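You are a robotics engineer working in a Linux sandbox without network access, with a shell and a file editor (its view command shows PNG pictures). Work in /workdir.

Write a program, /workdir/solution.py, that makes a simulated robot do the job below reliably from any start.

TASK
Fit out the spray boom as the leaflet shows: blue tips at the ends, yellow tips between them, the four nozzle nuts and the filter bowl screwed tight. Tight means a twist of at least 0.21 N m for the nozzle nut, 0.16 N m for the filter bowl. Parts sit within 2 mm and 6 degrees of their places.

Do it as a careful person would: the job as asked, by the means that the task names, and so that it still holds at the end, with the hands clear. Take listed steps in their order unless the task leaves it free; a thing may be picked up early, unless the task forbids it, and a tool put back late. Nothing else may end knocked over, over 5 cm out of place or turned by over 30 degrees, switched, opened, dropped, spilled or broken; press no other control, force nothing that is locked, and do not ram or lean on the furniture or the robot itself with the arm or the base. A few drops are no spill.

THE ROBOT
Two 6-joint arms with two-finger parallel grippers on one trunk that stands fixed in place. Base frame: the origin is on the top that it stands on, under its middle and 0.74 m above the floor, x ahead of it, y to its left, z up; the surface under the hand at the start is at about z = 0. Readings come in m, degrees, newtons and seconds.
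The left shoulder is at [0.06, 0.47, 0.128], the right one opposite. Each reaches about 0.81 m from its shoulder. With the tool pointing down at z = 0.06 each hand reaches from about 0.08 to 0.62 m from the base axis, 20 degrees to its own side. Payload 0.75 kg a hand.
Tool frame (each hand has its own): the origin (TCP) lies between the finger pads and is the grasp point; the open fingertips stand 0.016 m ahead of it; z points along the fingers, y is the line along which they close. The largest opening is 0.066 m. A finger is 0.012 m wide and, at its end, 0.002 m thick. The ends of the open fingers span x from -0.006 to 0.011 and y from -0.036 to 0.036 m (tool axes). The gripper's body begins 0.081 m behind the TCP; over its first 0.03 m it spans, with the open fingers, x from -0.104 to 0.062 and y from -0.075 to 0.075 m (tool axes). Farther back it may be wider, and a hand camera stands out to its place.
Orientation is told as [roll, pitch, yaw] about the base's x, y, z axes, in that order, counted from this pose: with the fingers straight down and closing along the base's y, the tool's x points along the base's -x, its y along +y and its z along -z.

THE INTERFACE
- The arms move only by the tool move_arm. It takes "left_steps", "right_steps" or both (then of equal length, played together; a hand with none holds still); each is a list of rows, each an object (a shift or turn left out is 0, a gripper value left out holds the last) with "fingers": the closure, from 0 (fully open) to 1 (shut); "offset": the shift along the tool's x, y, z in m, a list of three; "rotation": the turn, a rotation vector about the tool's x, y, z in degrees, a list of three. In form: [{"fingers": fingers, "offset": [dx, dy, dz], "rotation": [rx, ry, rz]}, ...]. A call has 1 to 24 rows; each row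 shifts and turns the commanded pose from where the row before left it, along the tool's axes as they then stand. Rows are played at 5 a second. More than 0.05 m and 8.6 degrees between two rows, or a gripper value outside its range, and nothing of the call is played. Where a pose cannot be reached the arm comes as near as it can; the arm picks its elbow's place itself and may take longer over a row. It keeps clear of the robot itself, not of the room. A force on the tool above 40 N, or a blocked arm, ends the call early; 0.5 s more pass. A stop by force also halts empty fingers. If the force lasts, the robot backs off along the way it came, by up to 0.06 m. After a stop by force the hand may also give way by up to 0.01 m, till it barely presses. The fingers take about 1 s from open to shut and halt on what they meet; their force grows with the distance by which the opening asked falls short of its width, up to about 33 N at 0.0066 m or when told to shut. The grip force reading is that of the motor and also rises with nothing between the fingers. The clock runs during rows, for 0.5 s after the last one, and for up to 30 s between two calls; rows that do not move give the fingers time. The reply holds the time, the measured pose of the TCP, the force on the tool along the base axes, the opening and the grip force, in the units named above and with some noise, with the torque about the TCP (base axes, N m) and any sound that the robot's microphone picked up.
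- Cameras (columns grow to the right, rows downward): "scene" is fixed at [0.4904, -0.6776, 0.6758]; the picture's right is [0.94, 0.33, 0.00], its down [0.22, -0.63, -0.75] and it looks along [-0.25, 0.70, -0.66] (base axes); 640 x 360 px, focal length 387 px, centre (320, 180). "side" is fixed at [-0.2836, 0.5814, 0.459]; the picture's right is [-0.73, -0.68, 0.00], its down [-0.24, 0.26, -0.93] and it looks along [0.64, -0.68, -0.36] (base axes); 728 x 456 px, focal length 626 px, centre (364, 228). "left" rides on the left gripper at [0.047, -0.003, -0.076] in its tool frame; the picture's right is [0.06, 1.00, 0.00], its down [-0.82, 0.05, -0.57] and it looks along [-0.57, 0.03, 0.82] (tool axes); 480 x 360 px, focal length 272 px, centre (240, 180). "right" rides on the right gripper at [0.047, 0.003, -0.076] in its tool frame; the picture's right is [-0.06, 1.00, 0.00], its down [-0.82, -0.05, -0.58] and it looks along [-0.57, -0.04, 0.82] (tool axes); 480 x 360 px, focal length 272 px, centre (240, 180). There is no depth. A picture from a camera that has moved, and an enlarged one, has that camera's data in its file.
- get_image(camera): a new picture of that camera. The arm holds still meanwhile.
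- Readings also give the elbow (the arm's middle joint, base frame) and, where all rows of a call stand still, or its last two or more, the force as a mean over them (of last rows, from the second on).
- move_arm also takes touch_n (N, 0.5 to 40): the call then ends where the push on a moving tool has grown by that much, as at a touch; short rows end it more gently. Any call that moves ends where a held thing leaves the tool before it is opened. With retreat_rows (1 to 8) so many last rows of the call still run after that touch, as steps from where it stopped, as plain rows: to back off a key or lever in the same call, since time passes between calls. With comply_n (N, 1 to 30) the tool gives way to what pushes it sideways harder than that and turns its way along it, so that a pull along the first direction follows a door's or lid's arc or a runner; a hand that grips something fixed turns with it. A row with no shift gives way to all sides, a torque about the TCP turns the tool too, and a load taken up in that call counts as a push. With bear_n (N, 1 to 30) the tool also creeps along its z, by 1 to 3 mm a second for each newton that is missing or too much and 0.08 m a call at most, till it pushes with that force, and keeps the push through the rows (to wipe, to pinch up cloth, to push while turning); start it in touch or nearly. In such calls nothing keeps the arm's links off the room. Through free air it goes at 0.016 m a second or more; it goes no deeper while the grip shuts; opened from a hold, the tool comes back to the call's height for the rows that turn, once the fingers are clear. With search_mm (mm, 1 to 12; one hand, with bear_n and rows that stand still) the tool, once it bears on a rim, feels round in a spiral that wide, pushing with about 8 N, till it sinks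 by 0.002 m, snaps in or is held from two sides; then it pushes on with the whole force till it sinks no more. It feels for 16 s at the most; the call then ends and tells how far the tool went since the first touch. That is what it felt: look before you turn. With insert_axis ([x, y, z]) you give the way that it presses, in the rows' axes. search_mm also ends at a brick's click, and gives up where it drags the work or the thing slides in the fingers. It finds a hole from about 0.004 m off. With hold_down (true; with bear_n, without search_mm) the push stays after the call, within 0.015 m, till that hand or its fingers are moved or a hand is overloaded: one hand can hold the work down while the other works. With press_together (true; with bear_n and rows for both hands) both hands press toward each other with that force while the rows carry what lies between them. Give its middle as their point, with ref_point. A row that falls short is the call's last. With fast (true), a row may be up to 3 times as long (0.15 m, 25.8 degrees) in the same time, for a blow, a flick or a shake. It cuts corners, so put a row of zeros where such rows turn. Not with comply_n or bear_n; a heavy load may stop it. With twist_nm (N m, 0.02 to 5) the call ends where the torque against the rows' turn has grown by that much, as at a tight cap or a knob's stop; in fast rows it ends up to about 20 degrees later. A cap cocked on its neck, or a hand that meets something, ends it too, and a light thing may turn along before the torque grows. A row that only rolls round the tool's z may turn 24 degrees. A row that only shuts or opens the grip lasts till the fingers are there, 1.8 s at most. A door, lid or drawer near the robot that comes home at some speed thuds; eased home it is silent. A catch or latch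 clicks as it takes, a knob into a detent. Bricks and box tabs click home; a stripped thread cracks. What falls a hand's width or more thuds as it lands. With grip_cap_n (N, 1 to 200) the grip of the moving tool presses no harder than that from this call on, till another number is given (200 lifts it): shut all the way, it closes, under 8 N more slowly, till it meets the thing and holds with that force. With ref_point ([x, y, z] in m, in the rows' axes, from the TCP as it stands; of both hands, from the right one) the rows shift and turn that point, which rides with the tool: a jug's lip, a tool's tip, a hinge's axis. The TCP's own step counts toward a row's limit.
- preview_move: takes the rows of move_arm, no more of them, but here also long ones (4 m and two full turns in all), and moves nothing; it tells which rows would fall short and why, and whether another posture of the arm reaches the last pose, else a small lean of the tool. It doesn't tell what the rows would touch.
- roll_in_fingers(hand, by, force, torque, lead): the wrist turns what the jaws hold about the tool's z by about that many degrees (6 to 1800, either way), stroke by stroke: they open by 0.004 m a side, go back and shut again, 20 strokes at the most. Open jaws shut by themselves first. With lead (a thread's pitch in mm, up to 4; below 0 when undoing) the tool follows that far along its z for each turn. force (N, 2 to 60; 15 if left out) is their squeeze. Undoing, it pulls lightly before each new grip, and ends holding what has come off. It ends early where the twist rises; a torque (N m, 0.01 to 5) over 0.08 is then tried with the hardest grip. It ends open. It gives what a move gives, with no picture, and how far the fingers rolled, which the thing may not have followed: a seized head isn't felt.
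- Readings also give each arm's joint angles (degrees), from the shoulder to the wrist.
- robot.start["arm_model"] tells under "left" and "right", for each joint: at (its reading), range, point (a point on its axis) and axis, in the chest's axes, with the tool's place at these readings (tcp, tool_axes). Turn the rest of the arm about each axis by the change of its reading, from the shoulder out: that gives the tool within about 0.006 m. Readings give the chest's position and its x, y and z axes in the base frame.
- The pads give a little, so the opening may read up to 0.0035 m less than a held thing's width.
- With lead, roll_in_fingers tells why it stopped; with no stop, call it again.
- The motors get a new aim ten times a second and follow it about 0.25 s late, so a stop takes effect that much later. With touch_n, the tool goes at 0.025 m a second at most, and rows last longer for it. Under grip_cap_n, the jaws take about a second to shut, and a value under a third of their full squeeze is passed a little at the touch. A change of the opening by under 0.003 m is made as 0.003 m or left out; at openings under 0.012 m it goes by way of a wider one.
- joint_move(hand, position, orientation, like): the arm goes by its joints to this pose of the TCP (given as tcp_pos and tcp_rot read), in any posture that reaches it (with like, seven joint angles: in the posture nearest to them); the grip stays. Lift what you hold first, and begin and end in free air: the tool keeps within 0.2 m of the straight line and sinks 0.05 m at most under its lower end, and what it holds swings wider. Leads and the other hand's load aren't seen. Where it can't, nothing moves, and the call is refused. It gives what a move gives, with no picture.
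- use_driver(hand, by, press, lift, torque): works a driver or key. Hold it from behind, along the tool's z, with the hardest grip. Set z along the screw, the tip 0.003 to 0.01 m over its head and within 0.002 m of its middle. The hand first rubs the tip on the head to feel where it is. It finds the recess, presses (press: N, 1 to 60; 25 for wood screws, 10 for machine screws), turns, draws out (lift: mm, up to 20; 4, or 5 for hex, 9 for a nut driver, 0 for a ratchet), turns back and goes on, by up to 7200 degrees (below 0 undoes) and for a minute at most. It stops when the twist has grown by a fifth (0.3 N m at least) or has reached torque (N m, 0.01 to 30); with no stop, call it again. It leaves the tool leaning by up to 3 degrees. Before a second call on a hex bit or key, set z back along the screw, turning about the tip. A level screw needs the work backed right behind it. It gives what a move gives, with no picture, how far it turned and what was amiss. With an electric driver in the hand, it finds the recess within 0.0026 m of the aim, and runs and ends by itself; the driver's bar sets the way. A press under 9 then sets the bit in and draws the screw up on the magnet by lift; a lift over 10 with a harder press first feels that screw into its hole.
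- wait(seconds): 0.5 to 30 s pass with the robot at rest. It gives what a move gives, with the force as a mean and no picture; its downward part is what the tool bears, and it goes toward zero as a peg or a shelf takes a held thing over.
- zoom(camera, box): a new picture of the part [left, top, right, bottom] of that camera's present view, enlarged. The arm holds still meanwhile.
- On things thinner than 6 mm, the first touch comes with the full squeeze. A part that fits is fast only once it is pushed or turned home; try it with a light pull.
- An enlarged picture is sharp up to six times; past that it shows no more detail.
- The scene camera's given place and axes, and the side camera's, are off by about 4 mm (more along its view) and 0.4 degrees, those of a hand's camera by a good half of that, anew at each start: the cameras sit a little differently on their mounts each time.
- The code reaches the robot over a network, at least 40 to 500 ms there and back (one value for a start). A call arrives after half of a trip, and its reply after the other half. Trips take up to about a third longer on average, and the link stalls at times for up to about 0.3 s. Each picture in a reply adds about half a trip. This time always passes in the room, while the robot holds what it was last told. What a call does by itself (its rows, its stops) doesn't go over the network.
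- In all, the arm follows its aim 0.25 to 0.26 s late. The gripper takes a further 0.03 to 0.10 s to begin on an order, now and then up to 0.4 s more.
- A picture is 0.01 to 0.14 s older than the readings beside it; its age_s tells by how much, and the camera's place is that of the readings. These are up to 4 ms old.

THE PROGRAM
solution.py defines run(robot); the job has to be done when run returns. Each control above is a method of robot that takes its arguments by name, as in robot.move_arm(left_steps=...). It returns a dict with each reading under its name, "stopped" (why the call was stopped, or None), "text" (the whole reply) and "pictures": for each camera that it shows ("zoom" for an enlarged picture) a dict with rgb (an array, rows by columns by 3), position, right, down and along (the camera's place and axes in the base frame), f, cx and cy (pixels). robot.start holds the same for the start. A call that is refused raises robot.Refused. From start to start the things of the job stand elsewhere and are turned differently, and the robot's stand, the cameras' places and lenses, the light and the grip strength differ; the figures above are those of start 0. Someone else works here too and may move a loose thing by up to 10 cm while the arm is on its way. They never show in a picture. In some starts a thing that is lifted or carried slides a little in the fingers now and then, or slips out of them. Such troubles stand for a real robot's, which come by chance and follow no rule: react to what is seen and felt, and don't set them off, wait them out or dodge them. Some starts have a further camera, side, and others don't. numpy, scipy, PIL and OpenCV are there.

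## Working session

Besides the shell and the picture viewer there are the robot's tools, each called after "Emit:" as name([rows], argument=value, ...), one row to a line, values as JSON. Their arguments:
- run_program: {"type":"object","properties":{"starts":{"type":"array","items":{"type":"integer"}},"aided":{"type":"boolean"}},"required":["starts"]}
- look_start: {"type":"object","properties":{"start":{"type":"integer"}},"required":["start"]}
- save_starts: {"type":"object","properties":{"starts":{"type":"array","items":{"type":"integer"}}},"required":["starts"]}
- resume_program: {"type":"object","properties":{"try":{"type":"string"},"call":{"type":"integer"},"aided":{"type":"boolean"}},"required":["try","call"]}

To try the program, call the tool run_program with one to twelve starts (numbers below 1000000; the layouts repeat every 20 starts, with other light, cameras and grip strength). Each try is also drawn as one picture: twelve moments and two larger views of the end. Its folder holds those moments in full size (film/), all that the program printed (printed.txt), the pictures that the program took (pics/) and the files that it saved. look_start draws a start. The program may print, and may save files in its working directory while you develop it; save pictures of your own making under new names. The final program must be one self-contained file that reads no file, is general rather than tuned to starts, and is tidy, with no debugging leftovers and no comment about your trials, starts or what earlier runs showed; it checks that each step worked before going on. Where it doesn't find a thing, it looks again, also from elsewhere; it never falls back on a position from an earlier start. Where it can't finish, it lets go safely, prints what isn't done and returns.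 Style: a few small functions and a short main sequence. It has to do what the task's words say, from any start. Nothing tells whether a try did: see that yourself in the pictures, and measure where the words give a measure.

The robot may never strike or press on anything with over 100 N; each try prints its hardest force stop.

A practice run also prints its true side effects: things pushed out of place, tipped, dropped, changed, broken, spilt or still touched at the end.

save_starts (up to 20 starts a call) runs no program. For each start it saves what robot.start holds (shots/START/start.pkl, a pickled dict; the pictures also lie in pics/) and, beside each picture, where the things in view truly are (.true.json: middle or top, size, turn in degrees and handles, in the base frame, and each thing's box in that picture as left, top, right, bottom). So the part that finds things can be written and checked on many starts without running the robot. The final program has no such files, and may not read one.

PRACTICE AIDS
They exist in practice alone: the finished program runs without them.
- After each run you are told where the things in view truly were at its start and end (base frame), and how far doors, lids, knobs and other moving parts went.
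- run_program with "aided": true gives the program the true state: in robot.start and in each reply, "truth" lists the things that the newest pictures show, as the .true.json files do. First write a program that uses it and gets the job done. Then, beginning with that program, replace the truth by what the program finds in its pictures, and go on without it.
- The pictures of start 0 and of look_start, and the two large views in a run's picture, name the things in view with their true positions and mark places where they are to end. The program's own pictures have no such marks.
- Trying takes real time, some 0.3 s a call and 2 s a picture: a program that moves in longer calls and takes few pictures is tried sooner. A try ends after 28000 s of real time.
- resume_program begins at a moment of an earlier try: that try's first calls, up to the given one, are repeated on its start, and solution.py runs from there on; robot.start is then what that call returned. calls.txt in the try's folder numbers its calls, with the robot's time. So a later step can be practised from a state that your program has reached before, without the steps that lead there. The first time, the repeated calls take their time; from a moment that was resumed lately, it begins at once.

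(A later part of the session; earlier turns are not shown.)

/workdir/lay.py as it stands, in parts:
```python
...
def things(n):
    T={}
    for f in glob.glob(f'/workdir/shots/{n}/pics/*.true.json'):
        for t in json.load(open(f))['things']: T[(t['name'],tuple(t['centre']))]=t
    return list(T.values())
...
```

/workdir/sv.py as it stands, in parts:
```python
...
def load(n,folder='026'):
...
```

```bash
cd /workdir && cat src/d_arm.py src/e_find.py build.py
```

```text
# ---------------------------------------------------------------- the arms

JOINTS = [0, 1, 3, 4, 5, 6]
SLACK = np.array([0.12, 0.7, 0.45, 0.12, 0.25, 0.15]) * DEG
STIFFNESS = 370
FULL_OPENING = 0.066


class Chain:
    """One arm's joints, from the model that the robot gives."""

    def __init__(self, start, name):
        model, chest = start["arm_model"][name], np.array(start["chest position"])
        self.home, self.limits = np.radians(model["at"])[JOINTS], np.radians(model["range"])[JOINTS]
        self.points, self.axes = np.array(model["point"])[JOINTS] + chest, unit(np.array(model["axis"])[JOINTS])
        self.tool = pose(chest + model["tcp"], Rotation.from_matrix(np.transpose(model["tool_axes"])).as_matrix())

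    def forward(self, angles):
        """The tool's pose at these angles, and how it moves with each of them."""
        frame, axes, points = np.eye(4), [], []
        for axis, point, angle in zip(self.axes, self.points, angles - self.home):
            axes.append(frame[:3, :3] @ axis)
            points.append(carry(frame, point))
            spin = turn(axis * angle)
            frame = frame @ pose(point - spin @ point, spin)
        frame = frame @ self.tool
        return frame, np.c_[np.cross(axes, frame[:3, 3] - points), axes].T

    def solve(self, goal, angles):
        """The angles near the given ones that bring the tool nearest to the goal."""
        for _ in range(40):
            frame, slopes = self.forward(angles)
            step = np.linalg.solve(slopes.T @ slopes + 1e-5 * np.eye(6), slopes.T @ gap(frame, goal))
            angles = angles + step / max(1, np.abs(step).max() / 0.4)
            if np.abs(step).max() < 1e-5:
                break
        return angles

    def posture(self, goal):
        angles = self.solve(goal, self.home)
        angles[5] = (angles[5] + np.pi) % (2 * np.pi) - np.pi
        return angles


def camera_frame(picture):
    axes = np.c_[picture["right"], picture["down"], picture["along"]]
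    return pose(picture["position"], Rotation.from_matrix(axes).as_matrix())


class Arm:
    """An arm, moved in terms of where its tool truly is."""

    def __init__(self, robot, name):
        self.robot, self.name, self.chain = robot, name, Chain(robot.start, name)
        self.note(robot.start)
        self.given_mount = inv(self.reading) @ camera_frame(robot.start["pictures"][name])
        self.mount, self.gains = self.given_mount, white_balance(robot.start["pictures"][name])
        self.error = np.zeros(6)
        self.aim, self.play, self.bend = self.reading, np.zeros(6), np.zeros(6)

    @property
    def tool(self):
        return nudged(self.reading, self.error)

    def note(self, reply):
        axes = Rotation.from_euler("xyz", reply[self.name + "_tcp_rot"], degrees=True).as_matrix()
        self.reading = pose(reply[self.name + "_tcp_pos"], axes @ POINTING_DOWN)
        self.angles = np.radians(reply[self.name + "_joint angles"])[JOINTS]
        self.opening, self.force = reply[self.name + "_width"], reply[self.name + "_wrist_force"][2]
        self.twist = reply[self.name + "_torque"][2]
        self.reply = reply
        return reply

    def send(self, aims, **options):
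        rows = []
        for aim in aims:
            step, self.aim = inv(self.aim) @ aim, aim
            rows.append({"offset": step[:3, 3].tolist(), "rotation": (turn_vector(step[:3, :3]) / DEG).tolist()})
        for first in range(0, len(rows), 24):
            reply = self.note(self.robot.move_arm(**{self.name + "_steps": rows[first:first + 24]}, **options))
            if reply["stopped"]:
                break
        return reply

    def follow(self, path, **options):
        """Pass through these tool poses. Each joint is sent ahead by its sag and by its slack."""
        angles = self.chain.solve(self.reading, self.angles)
        sag = self.chain.solve(self.aim, angles) - angles - SLACK * self.play
        aims, self.bend = [], np.zeros(6)
        for frame in path:
            before, angles = angles, self.chain.solve(nudged(frame, -self.error), angles)
            self.play = np.clip(self.play + (angles - before) / (0.02 * DEG), -1, 1)
            aims.append(self.chain.forward(angles + sag + SLACK * self.play)[0])
        return self.send(aims, **options)

    def line(self, goal, stride):
        """Poses on the straight way to the goal, easing in and out, with the wrist inside its range."""
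        start, first = self.tool, self.chain.solve(self.tool, self.angles)
        last = self.chain.posture(goal)
        swept = np.abs(last - first)
        count = int(1.5 * max(norm(gap(start, goal)[:3]) / stride, (swept[[0, 3, 4, 5]].sum()) / (7 * DEG))) + 1
        shares = (1 - np.cos(np.arange(1, count + 1) / count * np.pi)) / 2
        return [pose(start[:3, 3] + s * (goal - start)[:3, 3], self.chain.forward(first + s * (last - first))[0][:3, :3])
                for s in shares]

    def go(self, goal, stride=0.03, **options):
        return self.follow(self.line(goal, stride), **options)

    def sink(self, point, target, force, steer_above=-1.0):
        """Sink in small steps till a point of the tool is at the target or the tool pushes with that force.

        Sinking keeps the joints sliding, so the point can be steered finely. What a step falls
        short by is turned into a straight downward push. Returns the push, which stays on.
        """
        slopes = self.chain.forward(self.angles)[1]
        give = slopes @ slopes[2] / STIFFNESS
        stride, lean = min(2 * MM, 4 * give[2]), give / give[2] - np.r_[UP, 0, 0, 0]
        at, push, short, forces = carry(self.tool, point), 0, 0, [self.force]
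        while at[2] > target[2] + stride / 3 and push < force and self.force < 34:
            step = np.r_[0.55 * (target - at)[:2] * (at[2] > steer_above), -stride, 0, 0, 0] - short * lean
            self.send([nudged(self.aim, step)])
            before, at = at, carry(self.tool, point)
            short = stride - (before - at)[2]
            self.bend += short * give / give[2]
            push = self.force - min(np.median(forces[:4]), 9)
            forces.append(self.force)
            log('   sink',np.r_[at[:2]-target[:2],at[2]]*1000,'bend',round(self.bend[2]*1000,1),round(self.bend[2]/give[2],1),'F',self.reply[self.name+'_wrist_force'],'tilt',self.tool[:2,2]/DEG)
        return push

    def unload(self):
        self.send([nudged(self.aim, self.bend * share) for share in (0.5, 1)])
        self.bend = np.zeros(6)

    def fingers(self, opening, **options):
        row = {"fingers": float(np.clip(1 - opening / FULL_OPENING, 0, 1))}
        return self.note(self.robot.move_arm(**{self.name + "_steps": [row]}, **options))

    def look(self, box=None):
        """A picture from the hand's camera, or an enlarged part of it."""
        reply = self.robot.zoom(camera=self.name, box=box) if box else self.robot.get_image(camera=self.name)
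        picture = reply["pictures"]["zoom" if box else self.name]
        self.reading = camera_frame(picture) @ inv(self.given_mount)
        view = View(picture, self.tool @ self.mount, self.gains)
        for corners in finger_pair(np.vstack([FINGERTIP, FINGER_ROOT]), self.opening):
            view.hide(carry(self.tool, corners))
        return view

    def find_mount(self):
        """Find the camera's true place on the hand from where it sees the fingertips."""
        self.fingers(0.02)
        view = self.look([180, 90, 300, 180])
        view.camera, view.hidden = self.given_mount, 0 * view.hidden
        fit = fit_edges([view], lambda v, tool: finger_edges(v, tool, self.opening), np.eye(4), [3 * MM] * 3 + [0] * 3, 8 * MM)
        self.mount = inv(fit.frame) @ self.given_mount
        return fit.score


def down(x, y, z, yaw=0, pitch=0):
    return pose([x, y, z], turn(yaw * DEG * UP) @ turn([0, pitch * DEG, 0]) @ POINTING_DOWN)


# ---------------------------------------------------------------- finding things

CELL = 3 * MM
TABLE = np.mgrid[-0.12:0.75:CELL, -0.66:0.66:CELL, 0:1].astype(np.float32)[..., 0].transpose(1, 2, 0)


@dataclass(eq=False)
class Part:
    kind: str
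    frame: np.ndarray
    merit: float = 0

    @property
    def shape(self):
        return placed(SHAPES[self.kind], self.frame)

    @property
    def points(self):
        return np.vstack([piece.points for piece in self.shape])

    @property
    def middle(self):
        return carry(self.frame, UP * KINDS[self.kind].pinch * MM)

    @property
    def tilt(self):
        return angle_between(self.frame[:3, 2], UP) / DEG


def from_above(view, image, height):
    """An image of the view, laid out on the table's cells as if all of it were at that height."""
    return cv2.remap(image, view.project(TABLE + height * UP).astype(np.float32) - 0.5, None, cv2.INTER_LINEAR)


def blobs(view, colour, width, height):
    """The pixels at the middles of patches that have this colour and about this width."""
    flat, size = from_above(view, view.colour(colour), height), width / CELL
    strength = cv2.GaussianBlur(flat, (0, 0), 0.3 * size) - cv2.GaussianBlur(flat, (0, 0), 0.7 * size)
    peaks = (strength > 0.12) & (strength == cv2.dilate(strength, np.ones((int(size) + 1,) * 2, np.uint8)))
    return view.project(TABLE[peaks] + height * UP)


def spot_boom(view):
    """Try the boom's outline round each patch that may be its brass inlet."""
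    blocks = MM * np.array([[0, y, 40] for y in STEMS + (0,)])
    plate = MM * np.array([[x, y, 10] for x in (-17, 17) for y in (-150, -120, -90, 90, 120, 150)])
    guesses = []
    for pixel in blobs(view, "yellow", 20 * MM, INLET[2]):
        for heading in np.arange(0, 360, 3) * DEG:
            frame = pose(view.on_level(pixel, INLET[2]), turn(heading * UP)) @ pose(-INLET)
            pixels = view.project(carry(frame, np.vstack([blocks, plate])))
            light = (np.minimum(view.sample(view.tone("white"), pixels), 1.8) - 1.2) * view.shows(pixels)
            guesses.append((light[:5].sum() - light[5:].sum() / 2, frame))
    guesses.sort(key=lambda guess: guess[0])
    fits = [fit_shape([view], PLATE + BOOM, frame, [10 * MM] * 3 + [3 * DEG] * 3, 10 * MM) for _, frame in guesses[:8]]
    return max((fit for fit in fits if fit.score > 0.4 and fit.count > 100), key=lambda fit: fit.count, default=None)


def resting(kind, tilt, heading):
    """The frame of a part that rests on the table with its middle over the origin."""
    part = Part(kind, pose(axes=turn(heading * DEG * UP) @ turn([0, tilt * DEG, 0])))
    return pose(-np.r_[part.middle[:2], part.points[:, 2].min()]) @ part.frame


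def share_of_mat(view, part):
    """How much of the ring round a part shows the bare mat."""
    per_mm = view.focal / view.depth(part.middle) * MM
    ring = view.cover(part.points, int(10 * per_mm)) > view.cover(part.points, int(3 * per_mm)) + view.hidden
    return view.colour("mat")[ring].sum() / max(ring.sum(), 1)


def match_part(view, kind, pixel, tilt, heading, floor):
    """Fit a part in one of its resting poses to the patch at this pixel."""
    frame = raised(resting(kind, tilt, heading), floor)
    eye = carry(frame, UP * KINDS[kind].eye * MM)
    seen = view.on_level(pixel, eye[2])
    fit = fit_shape([view], SHAPES[kind], pose(seen - eye) @ frame, [5 * MM, 5 * MM, 0, 0, 0, 0.3 * (0 < tilt < 180)],
                    4 * MM, seen)
    part = Part(kind, fit.frame, fit.score * fit.count / (fit.count + 5))
    if not view.shows(view.project(part.points), 1).all():
        part.merit = 0
    return part


def spot_parts(view, kinds):
    """The parts of these kinds that a view shows in full."""
    parts = []
    for kind in kinds:
        sizes = KINDS[kind]
        for pixel in blobs(view, sizes.colour, max(sizes.width, 19) * MM, sizes.eye * MM):
            tries = [match_part(view, kind, pixel, 0, 0, 0)]
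            if share_of_mat(view, tries[0]) < 0.4:
                tries = [match_part(view, kind, pixel, 0, 0, 6 * MM)]
            elif tries[0].merit < 0.75:
                tries += [match_part(view, kind, pixel, tilt, heading, 0) for tilt in sizes.tilts[1:]
                          for heading in (range(0, 360, 30) if tilt < 180 else [0])]
            parts.append(max(tries, key=lambda part: part.merit + 0.1 * (part.tilt < 1)))
    return [part for part in parts if part.merit > 0.0]
import sys,glob
s=''.join(open(f).read() for f in sorted(glob.glob('/workdir/src/[a-y]_*.py')))
import base64
for f in sys.argv[1:] or ['/workdir/src/z_main.py']:
    s+='STATE=%r\n'%base64.b64encode(open(f,'rb').read()) if f.endswith('.pkl') else open(f).read()
open('/workdir/solution.py','w').write(s)
compile(s,'solution.py','exec')
print(len(s.splitlines()),'lines')
```

```bash
cd /workdir && cat exp/common.py exp/e3.py exp/e8.py exp/s1.py
```

```text
import pickle,copy
np.set_printoptions(linewidth=200,suppress=True,precision=2)
KN={'tip strainer':'strainer','blue spray tip':'blue tip','yellow spray tip':'yellow tip','red spray tip':'red tip','nozzle nut':'nut','line filter':'filter','filter bowl':'bowl'}
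LOGF=open('log.txt','w'); NPIC=[0]
def log(*a): print(*a,file=LOGF,flush=True)
def show(view,shapes,txt=''):
    im=(255*(np.clip(view.rgb[:,:,::-1],0,255)/255.)**.7).astype(np.uint8).copy()
    for sh in shapes:
        for u in view.project(outline(view,sh)[0]): cv2.circle(im,tuple(np.round((u-.5)*16).astype(int)),11,(255,0,255),-1,cv2.LINE_AA,4)
    cv2.putText(im,f'{NPIC[0]} {txt}',(4,14),0,.45,(0,255,255),1)
    cv2.imwrite(f'd{NPIC[0]:03d}.jpg',im); NPIC[0]+=1
def truth(robot,h,name,near):
    T=[t for t in robot.get_image(camera=h)['truth'] if KN.get(t['name'],t['name'])==name]
    if not T: return None
    return min(T,key=lambda t:norm(np.array(t['centre'][:2])-near[:2]))
def state(a,tag):
    r=a.reply; n=a.name
    log(f'{tag:10}',a.tool[:3,3]*1000,'F',r[n+'_wrist_force'],'T',r[n+'_torque'],'w',r[n+'_width'],'g',r[n+'_gripper_force'],r['stopped'],r['clock'])
def localise(a,views,shape,spread,reach,tag=''):
    f=fit_shape(views,shape,np.eye(4),spread,reach,a.tool[:3,3])
    tool=inv(f.frame)@a.tool; old=a.error; a.error=gap(a.reading,tool)
    for v in views: v.camera=inv(f.frame)@v.camera
    log(' localise',tag,a.error[:3]*1000,a.error[3:]/DEG,round(f.score,2),f.count)
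    for v in views: show(v,[shape],f'{tag} {f.score:.2f}')
    return f
def first_fix(a,shape):
    v=a.look(); best=None; cam=v.camera
    for b in [np.r_[0,0,0,np.array([x,y,z])*DEG] for x in(-3,0,3) for y in(-3,0,3) for z in (-3,3)]:
        f=fit_shape([v],shape,nudged(np.eye(4),b,a.tool[:3,3]),[.01]*3+[.05]*3,.012,a.tool[:3,3])
        if best is None or f.count>best.count: best=f
    a.error=gap(a.reading,inv(best.frame)@a.tool); v.camera=inv(best.frame)@cam
    localise(a,[v],shape,[.005]*3+[.02]*3,.003,'first')
NEAR=[150,60,330,195]
GRIP={'strainer':(36,19),'blue tip':(26,12),'yellow tip':(26,12),'nut':(21,29),'filter':(44,18),'bowl':(45,31)}
def pick(a,kind,at,yaw,force=200):
    h,w=GRIP[kind]; sh=SHAPES[kind]; top=max(p.points[:,2].max() for p in sh)
    P=pose(at,turn(yaw*DEG*UP)); grip=pose([0,0,h*MM],POINTING_DOWN)
    over=top+.0163+.012-h*MM
    a.go(pose([*a.tool[:2,3],.15],a.tool[:3,:3])); a.go(pose([*at[:2],.14],(P@grip)[:3,:3]))
    a.fingers((w+18)*MM)
    for lift,reach in((over+.02,.012),(over,.003)):
        a.go(raised(P@grip,lift),.015)
        v=a.look(NEAR if reach<.01 else None)
        f=fit_shape([v],sh,P,[.01,.01,.004,0,0,0],reach); P=f.frame
        log(' part',kind,P[:3,3]*1000,round(f.score,2),f.count); show(v,[placed(sh,P)],f'{kind} {f.score:.2f}')
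    a.go(raised(P@grip,.008),.008); a.sink(np.zeros(3),(P@grip)[:3,3],6); state(a,'at grip')
    a.fingers(0,grip_cap_n=force); state(a,'shut')
    hold=inv(a.tool)@P
    a.go(raised(a.tool,.03),.008); state(a,'lifted')
    return in_hand(a,a.look(NEAR),kind,hold)
def in_hand(a,v,kind,hold):
    u=copy.copy(v); u.camera=a.mount
    f=fit_shape([u],SHAPES[kind],hold,[.002,.002,.002,1*DEG,4*DEG,0],.003,np.array([0,0,.01]))
    log(' in hand',hold[:3,3]*1000,'->',f.frame[:3,3]*1000,'axis',f.frame[:2,2]/DEG,round(f.score,2),f.count); show(u,[placed(SHAPES[kind],f.frame)],f'hand {f.score:.2f}')
    return f.frame
def hide(a,v,kind,hold):
    for p in placed(SHAPES[kind],a.tool@hold): v.hidden|=v.cover(p.points,int(v.focal/130))
def insert(a,kind,hold,seat,yaw,rim,floor,world,force,clear=0):
    S=pose(seat,turn(yaw*DEG*UP)); goal=lambda z:raised(S,z-seat[2])@inv(hold); top=max(rim,clear); at=lambda z:np.r_[seat[:2],z]
    a.go(pose([*a.tool[:2,3],.155],a.tool[:3,:3])); a.go(goal(top+.04)); a.go(goal(top+.03),.01)
    v=a.look(); hide(a,v,kind,hold); localise(a,[v],world,[.005]*3+[.02]*3,.008,'wide')
    a.go(goal(top+.015),.01)
    a.sink(hold[:3,3],at(top+.009),6)
    v=a.look(); z=a.look(NEAR); hold=in_hand(a,z,kind,hold); hide(a,v,kind,hold); hide(a,z,kind,hold)
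    localise(a,[v,z],world,[.002]*3+[.01]*3,.002,'near'); log('  axis',(a.tool@hold)[:2,2]/DEG)
    ok=a.sink(hold[:3,3],at(floor),force,rim-.001); state(a,f'in {ok:.1f}')
    in_hand(a,a.look(NEAR),kind,hold)
    return hold
class Counting:
    def __init__(s,r): s.r=r; s.n=0; s.start=r.start; s.Refused=r.Refused
    def __getattr__(s,k):
        def f(**kw): s.n+=1; return getattr(s.r,k)(**kw)
        return f
def ckpt(robot,arms,**kw):
    d=[{k:(v.__dict__ if k=='chain' else v) for k,v in a.__dict__.items() if k not in('robot','reply')} for a in arms]
    pickle.dump((d,kw),open(f'ck{robot.n}.pkl','wb')); log('CHECKPOINT',robot.n)
def restore(robot):
    import base64
    d,kw=pickle.loads(base64.b64decode(STATE)); arms=[]
    for x in d:
        a=Arm.__new__(Arm); a.__dict__.update(x); a.chain=Chain.__new__(Chain); a.chain.__dict__.update(x['chain']); a.robot=robot; arms.append(a)
    return arms,kw
def release(a,robot,kind,seat,shape=None):
    a.unload(); state(a,'unloaded'); a.fingers(a.opening+.016); state(a,'open'); a.go(raised(a.tool,.02),.008); state(a,'up')
    shape=shape or SHAPES[kind]
    v=a.look(NEAR); f=fit_shape([v],shape,pose(seat),[.002]*3+[0]*3,.003); show(v,[placed(shape,f.frame)]); log('seated',(f.frame[:3,3]-seat)*1000,f.score)
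    log(truth(robot,a.name,kind,seat))
BOOMS={0:(220,-50),1:(220,-50),2:(120,-50),3:(170,-50),4:(220,-50),5:(220,-50),6:(170,0),7:(170,-100),8:(170,-50),9:(170,0),10:(220,-50),11:(270,-100),12:(170,-100),13:(120,0),14:(120,50),15:(270,-100),16:(170,50),17:(170,-100),18:(120,-50),19:(170,0)}
def setup(robot,n):
    L,R=Arm(robot,'left'),Arm(robot,'right')
    for a,s in((L,1),(R,-1)):
        r=robot.joint_move(hand=a.name,position=[.25,s*.42,.22],orientation=[0,0,0]); a.note(r); a.aim=down(.25,s*.42,.22)
    T={}
    for t in robot.start['truth']: T.setdefault(KN.get(t['name'],t['name']),[]).append(t)
    c=BOOMS[n]; B=pose([c[0]*MM-.013,c[1]*MM,0])
    return L,R,T,B
def foot(t): return np.array(t['centre'][:2]+[t['foot_top_z'][0]])
def push_home(a,seat,top,high,opening):
    tip=np.array([3.75,0,16.3])*MM
    a.fingers(opening); a.go(down(*seat[:2],high+.008)@pose(-tip),.008)
    p=a.sink(tip,np.r_[seat[:2],top-.003],28,high+.001); state(a,f'pushed {p:.1f}'); show(a.look(NEAR),[]); a.unload(); a.go(raised(a.tool,.02),.008)
def run(robot):
    robot=Counting(robot)
    L,R,T,B=setup(robot,7); a=R
    world=placed(BOOM,B); at=lambda y,z:carry(B,[0,y*MM,z*MM])
    log('mount',a.find_mount(),(a.mount-a.given_mount)[:3,3]*1000); a.fingers(.066)
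    a.go(down(B[0,3],B[1,3]-.06,.17)); first_fix(a,placed(PLATE,B)+world)
    hold=pick(a,'strainer',np.array([.287,-.176,0]),0)
    insert(a,'strainer',hold,at(-60,43),0,.068,.058,world,8); high=(a.tool@hold)[2,3]+.03; release(a,robot,'strainer',at(-60,high*1000-30),SHAPES['strainer'][1:])
    push_home(a,at(-60,43),.073,high,.0125); log(truth(robot,a.name,'strainer',at(-60,57)))
    world=world+placed(SHAPES['strainer'][1:],pose(at(-60,43)))
    hold=pick(a,'yellow tip',np.array([.299,-.273,.006]),0)
    insert(a,'yellow tip',hold,at(-60,69),0,.073,.066,world,22); release(a,robot,'yellow tip',at(-60,69),SHAPES['yellow tip'][1:])
    world=world+placed(SHAPES['yellow tip'][1:],pose(at(-60,69)))
    hold=pick(a,'filter',np.array([.234,-.062,0]),0)
    insert(a,'filter',hold,at(0,44),0,.052,.040,world,18); release(a,robot,'filter',at(0,44))
    world=world+placed(SHAPES['filter'],pose(at(0,44)))
    hold=pick(a,'nut',np.array([.32,-.021,0]),0)
    hold=insert(a,'nut',hold,at(-60,58),0,.070,.055,world,5,.088)
    log(truth(robot,a.name,'nut',at(-60,57)))
    ckpt(robot,[L,R],hold=hold,B=B)
def run(robot):
    robot=Counting(robot); robot.n=291
    (L,a),kw=restore(robot); a.note(robot.start); B=kw['B']; seat=carry(B,[0,0,.044])
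    at=lambda y,z:carry(B,[0,y*MM,z*MM])
    world=placed(BOOM,B)+placed(SHAPES['nut'],pose(at(-60,59)))+placed(SHAPES['filter'],pose(at(0,44)))
    def roll(deg,n,lead=0,**o):
        step=pose([0,0,lead*deg/360/n],turn([0,0,deg*DEG/n])); aims=[a.aim@np.linalg.matrix_power(step,i+1) for i in range(n)]
        r=a.send(aims,**o); log(f'roll {deg:4} j',round(a.angles[5]/DEG,1),'lag',round((turn_vector(a.reading[:3,:3].T@a.aim[:3,:3])[2])/DEG,1),(a.tool[:3,3]-seat)*1000,'F',r['right_wrist_force'],'T',r['right_torque'],r['right_width'],r['right_gripper_force'],r['stopped'],[l for l in r['text'].splitlines() if 'sound' in l.lower()])
        return r['stopped']
    roll(-2.5,1); a.fingers(.045); a.go(raised(a.tool,.06),.01); log(truth(robot,a.name,'nut',at(-60,59)))
    a.fingers(.066)
    a.go(down(.2,-.043,.14)); v=a.look(); show(v,[placed(SHAPES['bowl'],pose([.279,-.043,0]))])
    a.go(down(.21,-.043,.1,0,-20)); v=a.look(); P=pose([.279,-.043,0]); show(v,[placed(SHAPES['bowl'],P)])
    c=v.project(np.array([.279,-.043,.025])); z=a.look([int(c[0]-60),int(c[1]-45),int(c[0]+60),int(c[1]+45)]); show(z,[]); pickle.dump((z.rgb,z.camera,z.focal,z.centre),open('bowl.pkl','wb'))
    hold=pick(a,'bowl',np.array([.279,-.043,0]),0)
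    hold=insert(a,'bowl',hold,at(0,44),0,.054,.040,world,5,.086)
    log(truth(robot,a.name,'bowl',seat))
    ckpt(robot,[L,a],hold=hold,B=B)
    a.unload(); state(a,'unl')
    for k in range(10):
        for i in range(4 if k==0 else 11):
            if roll(16,1,.002): return
            if a.twist>.28: log(truth(robot,a.name,'bowl',seat)); ckpt(robot,[L,a],B=B); return
        log(truth(robot,a.name,'bowl',seat))
        a.fingers(.045); roll(-176,8); a.fingers(0); state(a,'regrip')
import pickle
def run(robot):
    arms=Arm(robot,'left'),Arm(robot,'right'); out=[]; mounts={}
    for a,s in zip(arms,(1,-1)):
        a.go(down(.25,s*.42,.22))
    for a,s in zip(arms,(1,-1)):
        mounts[a.name]=(a.find_mount(),a.mount,a.given_mount); a.fingers(.066)
        for x,y,z,p in((.16,.3,.24,25),(.16,.1,.24,25),(.32,.1,.22,10),(.34,.3,.24,10)):
            r=a.go(down(x,s*y,z,0,p)); rep=robot.get_image(camera=a.name); pic=rep['pictures'][a.name]
            out.append(dict(hand=a.name,pic=pic,truth=rep['truth'],opening=a.opening,reading=a.reading,stopped=r['stopped'],goal=down(x,s*y,z,0,p)))
        a.go(down(.25,s*.42,.22))
    pickle.dump((mounts,out,{k:v for k,v in robot.start.items() if k!='pictures'}),open('survey.pkl','wb'))
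    a=arms[0]
    with open('log.txt','w') as f:
      for x,y,z in((.105,0,.085),(.105,.06,.08),(.105,.11,.08),(.155,0,.085),(.05,.19,.036)):
        for yaw in range(-150,181,30):
            st=inv(a.aim)@down(x,y,z,yaw)
            try: t=robot.preview_move(left_steps=[{'offset':st[:3,3].tolist(),'rotation':(turn_vector(st[:3,:3])/DEG).tolist()}])['text']
            except robot.Refused as e: t='REFUSED '+str(e)
            print(x,y,yaw,t.replace('\n',' | ')[:420],file=f)
```

```bash
cd /workdir && cat dbg.py sv.py sp.py sq.py lay.py tile.py; ls runs; ls shots/0 shots/0/pics; python3 -c "
import pickle
d=pickle.load(open('shots/0/start.pkl','rb')); print(d.keys()); print(d['pictures'].keys())"
```

```text
import glob,pickle,json,sys,time
exec(''.join(open(f).read() for f in sorted(glob.glob('/workdir/src/[a-y]_*.py'))))
np.set_printoptions(linewidth=200,suppress=True,precision=2)
from dev import camT,toolT
KN={'tip strainer':'strainer','blue spray tip':'blue tip','yellow spray tip':'yellow tip','red spray tip':'red tip','nozzle nut':'nut','line filter':'filter','filter bowl':'bowl'}
def overlay(view,shapes,s=1.,gamma=.7,txt=None):
    im=cv2.resize(np.clip(view.rgb[:,:,::-1],0,255),None,fx=s,fy=s,interpolation=cv2.INTER_CUBIC); im=(255*(np.clip(im,0,255)/255.)**gamma).astype(np.uint8).copy()
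    for sh in shapes:
        P=outline(view,sh)[0]
        for u in view.project(P): cv2.circle(im,tuple(np.round((u*s-.5)*16).astype(int)),11,(255,0,255),-1,cv2.LINE_AA,4)
    if txt: cv2.putText(im,txt,(4,14),0,.45,(0,255,255),1)
    return im
def sheet(ims,n,name='v/a.png'):
    ims=list(ims)
    while len(ims)%n: ims.append(ims[0]*0)
    cv2.imwrite(name,np.vstack([np.hstack(ims[i:i+n]) for i in range(0,len(ims),n)]))
BOOMS={0:(220,-50),1:(220,-50),2:(120,-50),3:(170,-50),4:(220,-50),5:(220,-50),6:(170,0),7:(170,-100),8:(170,-50),9:(170,0),10:(220,-50),11:(270,-100),12:(170,-100),13:(120,0),14:(120,50),15:(270,-100),16:(170,50),17:(170,-100),18:(120,-50),19:(170,0)}
def trueboom(n): b=BOOMS[n%20]; return pose([b[0]*MM-.013,b[1]*MM,0])
from dbg import *
def load(n,folder='026'):
    m,out,st=pickle.load(open(glob.glob(f'runs/0*_start{n}/survey.pkl')[-1],'rb'))
    views=[]
    for o in out:
        _,mount,given=m[o['hand']]; tool=camera_frame(o['pic'])@inv(given)
        g=white_balance([p for p in out if p['hand']==o['hand']][2]['pic'])
        v=View(o['pic'],tool@mount,g); v.tool=tool; v.mount=mount; v.hand=o['hand']
        for c in finger_pair(np.vstack([FINGERTIP,FINGER_ROOT]),o['opening']): v.hide(carry(tool,c))
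        views.append(v)
    return views,st
def register(n):
    import os
    views,st=load(n); fn=f'v/reg{n}.pkl'
    if not os.path.exists(fn):
        shape=placed(PLATE+BOOM,pose([-.002,0,0])@trueboom(n)); errs=[]
        for v in (views[1],views[5]):
            best=None
            for b in [np.r_[0,0,0,np.array([x,y,z])*DEG] for x in(-3,0,3) for y in(-3,0,3) for z in (-3,3)]:
                f=fit_shape([v],shape,nudged(np.eye(4),b,v.tool[:3,3]),[.004]*3+[.05]*3,.012,v.tool[:3,3])
                if best is None or f.count>best.count: best=f
            errs.append(gap(v.tool,inv(best.frame)@v.tool))
        pickle.dump(errs,open(fn,'wb'))
    errs=pickle.load(open(fn,'rb'))
    for v in views: v.camera=nudged(v.tool,errs[v.hand=='right'])@v.mount
    return views,st
if __name__=='__main__':
    ims=[]
    for n in range(100,110):
        views,st=load(n)
        for v in (views[1],views[5]):
            t=time.time(); f=spot_boom(v); t=time.time()-t
            print(n,v.hand,round(t,1),None if f is None else ((f.frame[:3,3]-trueboom(n)[:3,3])*1000,turn_vector(f.frame[:3,:3])/DEG,round(f.score,2),f.count))
            im=overlay(v,[placed(PLATE+BOOM,f.frame)] if f else []); im[v.hidden>0]//=2; im[v.hidden>0]+=np.uint8([60,0,0]); ims.append(im)
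    sheet(ims[:12],4)
from sv import *
from multiprocessing import Pool
def one(n):
    views,st=register(n); T=[t for t in st['truth'] if t['name'] in KN]
    m,out,_=pickle.load(open(glob.glob(f'runs/0*_start{n}/survey.pkl')[-1],'rb'))
    for o in out:
        for t in o['truth']:
            if t['name'] in KN and not any(norm(np.array(t['centre'])-u['centre'])<.005 for u in T): T.append(t)
    res=[]; t0=time.time()
    for i,v in enumerate(views):
        for p in spot_parts(v,KINDS):
            c=p.points.mean(0); t=min(T,key=lambda t:norm(c[:2]-t['centre'][:2])); d=norm(c[:2]-t['centre'][:2])
            ok=d<.02 and KN[t['name']]==p.kind
            res.append(dict(n=n,i=i,p=p,ok=ok,d=d,t=t,mat=share_of_mat(v,p),px=v.project(p.middle)))
    return n,res,T,time.time()-t0
if __name__=='__main__':
    R=Pool(2).map(one,eval(sys.argv[1])); pickle.dump(R,open('v/sp.pkl','wb'))
    for k in KINDS:
        tr=[r for _,res,_,_ in R for r in res if r['p'].kind==k and r['ok']]; fa=[r for _,res,_,_ in R for r in res if r['p'].kind==k and not r['ok']]
        best=[max([r['p'].merit for r in res if r['ok'] and r['t'] is t],default=0) for _,res,T,_ in R for t in T if KN[t['name']]==k]
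        print(k,'true',len(tr),np.percentile([r['p'].merit for r in tr],[0,5,25,50]),'best per part',np.sort(best)[:4],'err',np.percentile([r['d']*1000 for r in tr],[50,95,100]),'wrong tilt',sum(abs(r['p'].tilt-r['t']['tilt'])>30 for r in tr))
        print('    false',len(fa),[(round(float(r['p'].merit),2),round(float(r['mat']),1)) for r in sorted(fa,key=lambda r:-r['p'].merit)[:10]])
    print([round(r[3]) for r in R])
from sv import *
import sp
R=pickle.load(open('v/sp.pkl','rb')); V={}
def crop(r):
    if r['n'] not in V: V[r['n']]=register(r['n'])[0]
    v=V[r['n']][r['i']]; s=4; im=cv2.resize(np.clip(v.rgb[:,:,::-1],0,255).astype(np.uint8),None,fx=s,fy=s,interpolation=cv2.INTER_CUBIC)
    P,N,T=outline(v,r['p'].shape); px=v.project(P)
    if len(P):
        off=edge_offsets(v,px,N,T,2.)
        for u,o in zip(px,off): cv2.circle(im,tuple(np.round(u*s-.5).astype(int)),1,(255,0,255) if abs(o)<1 else (0,255,255),-1)
    im=cv2.copyMakeBorder(im,200,200,200,200,0); c=(v.project(r['p'].points.mean(0))*s).astype(int).clip(0,[1919,1439])+200
    im=im[c[1]-96:c[1]+96,c[0]-96:c[0]+96].copy(); cv2.putText(im,f"{r['n']}.{r['i']} {r['p'].kind[:4]} {r['p'].merit:.2f} t{r['p'].tilt:.0f}",(2,12),0,.42,(255,255,255),1); return im
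A=[r for _,res,_,_ in R for r in res]
def row(k,ok=True,key=lambda r:r['p'].merit,skip=1):
    L=sorted([r for r in A if r['p'].kind==k and r['ok']==ok],key=key if ok else lambda r:-r['p'].merit)[::skip][:10]; L=[crop(r) for r in L]; return L+[L[0]*0]*(10-len(L))
sheet(eval(sys.argv[1]),10)
from dbg import *
def things(n):
    T={}
    for f in glob.glob(f'/workdir/shots/{n}/pics/*.true.json'):
        for t in json.load(open(f))['things']: T[(t['name'],tuple(t['centre']))]=t
    return list(T.values())
if __name__=='__main__':
    ims=[]
    COL={'strainer':(200,200,200),'blue tip':(255,100,0),'yellow tip':(0,220,255),'red tip':(0,0,160),'nut':(0,0,255),'filter':(255,0,255),'bowl':(255,255,0)}
    s=480
    for n in range(20):
        im=np.full((330,480,3),40,np.uint8)
        P=lambda x,y:(int(240-y*s),int(320-x*s))
        for sy in(.47,-.47): cv2.circle(im,P(.06,sy),int(.575*s),(0,90,0),1)
        b=trueboom(n)[:3,3]
        cv2.rectangle(im,P(b[0]-.024,b[1]-.222),P(b[0]+.024,b[1]+.222),(120,120,120),1)
        for y in STEMS+(0,): cv2.circle(im,P(b[0],b[1]+y*MM),5,(120,120,120),-1)
        cv2.line(im,P(b[0]+.283,-.3),P(b[0]+.283,.1),(90,90,90),1)
        cv2.circle(im,P(0,0),22,(90,90,90),1)
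        cnt=0
        for t in things(n):
            c=t['centre']
            if t['name'] in KN:
                cnt+=1
                cv2.circle(im,P(*c[:2]),int(t['size'][0]/2*s),COL[KN[t['name']]],-1)
                if t['tilt']>10:
                    a=t['yaw']*DEG; cv2.line(im,P(*c[:2]),P(c[0]+.04*np.cos(a),c[1]+.04*np.sin(a)),(255,255,0),2)
            elif 'board' in t['name']:
                a=t['yaw']*DEG; R=np.array([[np.cos(a),-np.sin(a)],[np.sin(a),np.cos(a)]])
                q=np.array([[1,1],[1,-1],[-1,-1],[-1,1]])*np.array(t['size'][:2])/2@R.T+c[:2]
                cv2.polylines(im,[np.array([P(*p) for p in q])],True,(100,160,200),1)
        cv2.putText(im,f'{n} ({cnt})',(4,14),0,.5,(0,255,255),1); im[0]=255; im[:,0]=255
        ims.append(im)
    sheet(ims,4)
import sys,cv2,numpy as np
out=sys.argv[1]; n=int(sys.argv[2]); fs=sys.argv[3:]
ims=[cv2.imread(f) for f in fs]
h=max(i.shape[0] for i in ims); w=max(i.shape[1] for i in ims)
T=np.zeros(((len(ims)+n-1)//n*h,n*w,3),np.uint8)
for k,(i,f) in enumerate(zip(ims,fs)):
    i=i.copy(); cv2.putText(i,f.split('/')[-1][:-4],(4,14),0,0.45,(0,255,255),1)
    T[k//n*h:k//n*h+i.shape[0],k%n*w:k%n*w+i.shape[1]]=i
cv2.imwrite(out,T)
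002_start9
003_start3
004_start0
005_start0
006_start15
006_start3
007_start0
008_start0
008_start21
008_start42
009_start0
010_start1
010_start14
010_start15
010_start7
011_start0
011_start7
012_start0
013_start0
014_start0
015_start0
016_start0
016_start7
017_start7
018_start27
018_start7
019_start7
020_start7
021_start7
022_start7
023_start7
024_start7
025_start7
026_start100
026_start101
026_start102
026_start103
026_start104
026_start105
026_start106
026_start107
026_start108
026_start109
shots/0:
pics
start.pkl

shots/0/pics:
000_left.json
000_left.png
000_left.true.json
000_right.json
000_right.png
000_right.true.json
000_scene.json
000_scene.png
000_scene.true.json
000_side.json
000_side.png
000_side.true.json
dict_keys(['stopped', 'text', 'clock', 'left_tcp_pos', 'left_tcp_rot', 'left_wrist_force', 'left_torque', 'left_width', 'left_gripper_force', 'left_joint angles', 'left_elbow', 'right_tcp_pos', 'right_tcp_rot', 'right_wrist_force', 'right_torque', 'right_width', 'right_gripper_force', 'right_joint angles', 'right_elbow', 'chest position', 'chest axes', 'pictures', 'arm_model'])
dict_keys(['scene', 'right', 'left', 'side'])
```

View /workdir/start0/pics/000_scene.png

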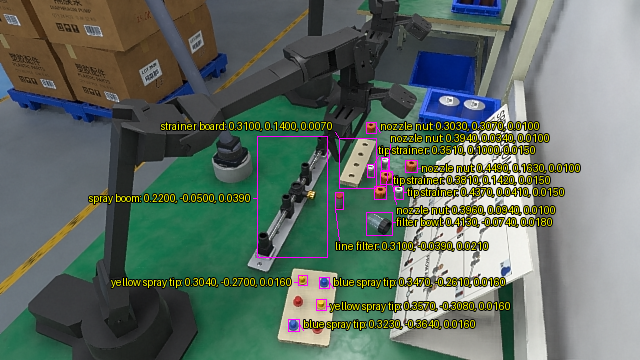

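```bash
cd /workdir && python3 lay.py && python3 build.py exp/s1.py && python3 -c "
from lay import *
for t in things(0): print(t)
" | cut -c1-330 | head -30
```

```text
623 lines
{'name': 'tip strainer', 'centre': [0.521, 0.175, 0.015], 'size': [0.019, 0.019, 0.03], 'yaw': 32.0, 'tilt': 0, 'foot_top_z': [0.0, 0.03], 'box': [226, 200, 239, 220]}
{'name': 'blue spray tip', 'centre': [0.323, -0.364, 0.016], 'size': [0.019, 0.019, 0.019], 'yaw': -79.0, 'tilt': 0, 'foot_top_z': [0.006, 0.025]}
{'name': 'tip strainer', 'centre': [0.351, 0.1, 0.015], 'size': [0.019, 0.019, 0.03], 'yaw': -24.0, 'tilt': 0, 'foot_top_z': [0.0, 0.03], 'box': [166, 82, 185, 102]}
{'name': 'yellow spray tip', 'centre': [0.304, -0.27, 0.016], 'size': [0.019, 0.019, 0.019], 'yaw': -78.0, 'tilt': 0, 'foot_top_z': [0.006, 0.025]}
{'name': 'tip strainer', 'centre': [0.437, 0.041, 0.015], 'size': [0.019, 0.019, 0.03], 'yaw': 9.0, 'tilt': 0, 'foot_top_z': [0.0, 0.03]}
{'name': 'yellow spray tip', 'centre': [0.357, -0.308, 0.016], 'size': [0.019, 0.019, 0.019], 'yaw': -76.0, 'tilt': 0, 'foot_top_z': [0.006, 0.025]}
{'name': 'tip strainer', 'centre': [0.381, 0.142, 0.015], 'size': [0.019, 0.019, 0.03], 'yaw': 130.0, 'tilt': 0, 'foot_top_z': [0.0, 0.03], 'box': [204, 109, 220, 129]}
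{'name': 'blue spray tip', 'centre': [0.347, -0.261, 0.016], 'size': [0.019, 0.019, 0.019], 'yaw': -81.0, 'tilt': 0, 'foot_top_z': [0.006, 0.025]}
{'name': 'line filter', 'centre': [0.31, -0.039, 0.021], 'size': [0.018, 0.018, 0.042], 'yaw': -129.0, 'tilt': 0, 'foot_top_z': [0.0, 0.042], 'box': [20, 32, 61, 55]}
{'name': 'nozzle nut', 'centre': [0.303, 0.307, 0.01], 'size': [0.029, 0.029, 0.02], 'yaw': -105.0, 'tilt': 0, 'foot_top_z': [0.0, 0.02], 'box': [344, 44, 375, 73]}
{'name': 'nozzle nut', 'centre': [0.449, 0.163, 0.01], 'size': [0.029, 0.029, 0.02], 'yaw': -73.0, 'tilt': 0, 'foot_top_z': [0.0, 0.02], 'box': [217, 153, 238, 177]}
{'name': 'nozzle nut', 'centre': [0.396, 0.094, 0.01], 'size': [0.029, 0.029, 0.02], 'yaw': -81.0, 'tilt': 0, 'foot_top_z': [0.0, 0.02], 'box': [163, 112, 188, 138]}
{'name': 'nozzle nut', 'centre': [0.394, 0.034, 0.01], 'size': [0.029, 0.029, 0.02], 'yaw': -85.0, 'tilt': 0, 'foot_top_z': [0.0, 0.02], 'box': [113, 107, 141, 125]}
{'name': 'filter bowl', 'centre': [0.413, -0.074, 0.018], 'size': [0.036, 0.036, 0.049], 'yaw': 156.0, 'tilt': 92, 'foot_top_z': [-0.001, 0.036], 'box': [19, 109, 59, 148]}
{'name': 'spray boom', 'centre': [0.22, -0.05, 0.039], 'size': [0.386, 0.062, 0.058], 'yaw': -90.0, 'tilt': 0, 'foot_top_z': [0.01, 0.068]}
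{'name': 'strainer board', 'centre': [0.31, 0.14, 0.007], 'size': [0.196, 0.052, 0.014], 'yaw': -90.0, 'tilt': 0, 'foot_top_z': [0.0, 0.014], 'box': [119, 21, 302, 85]}
```

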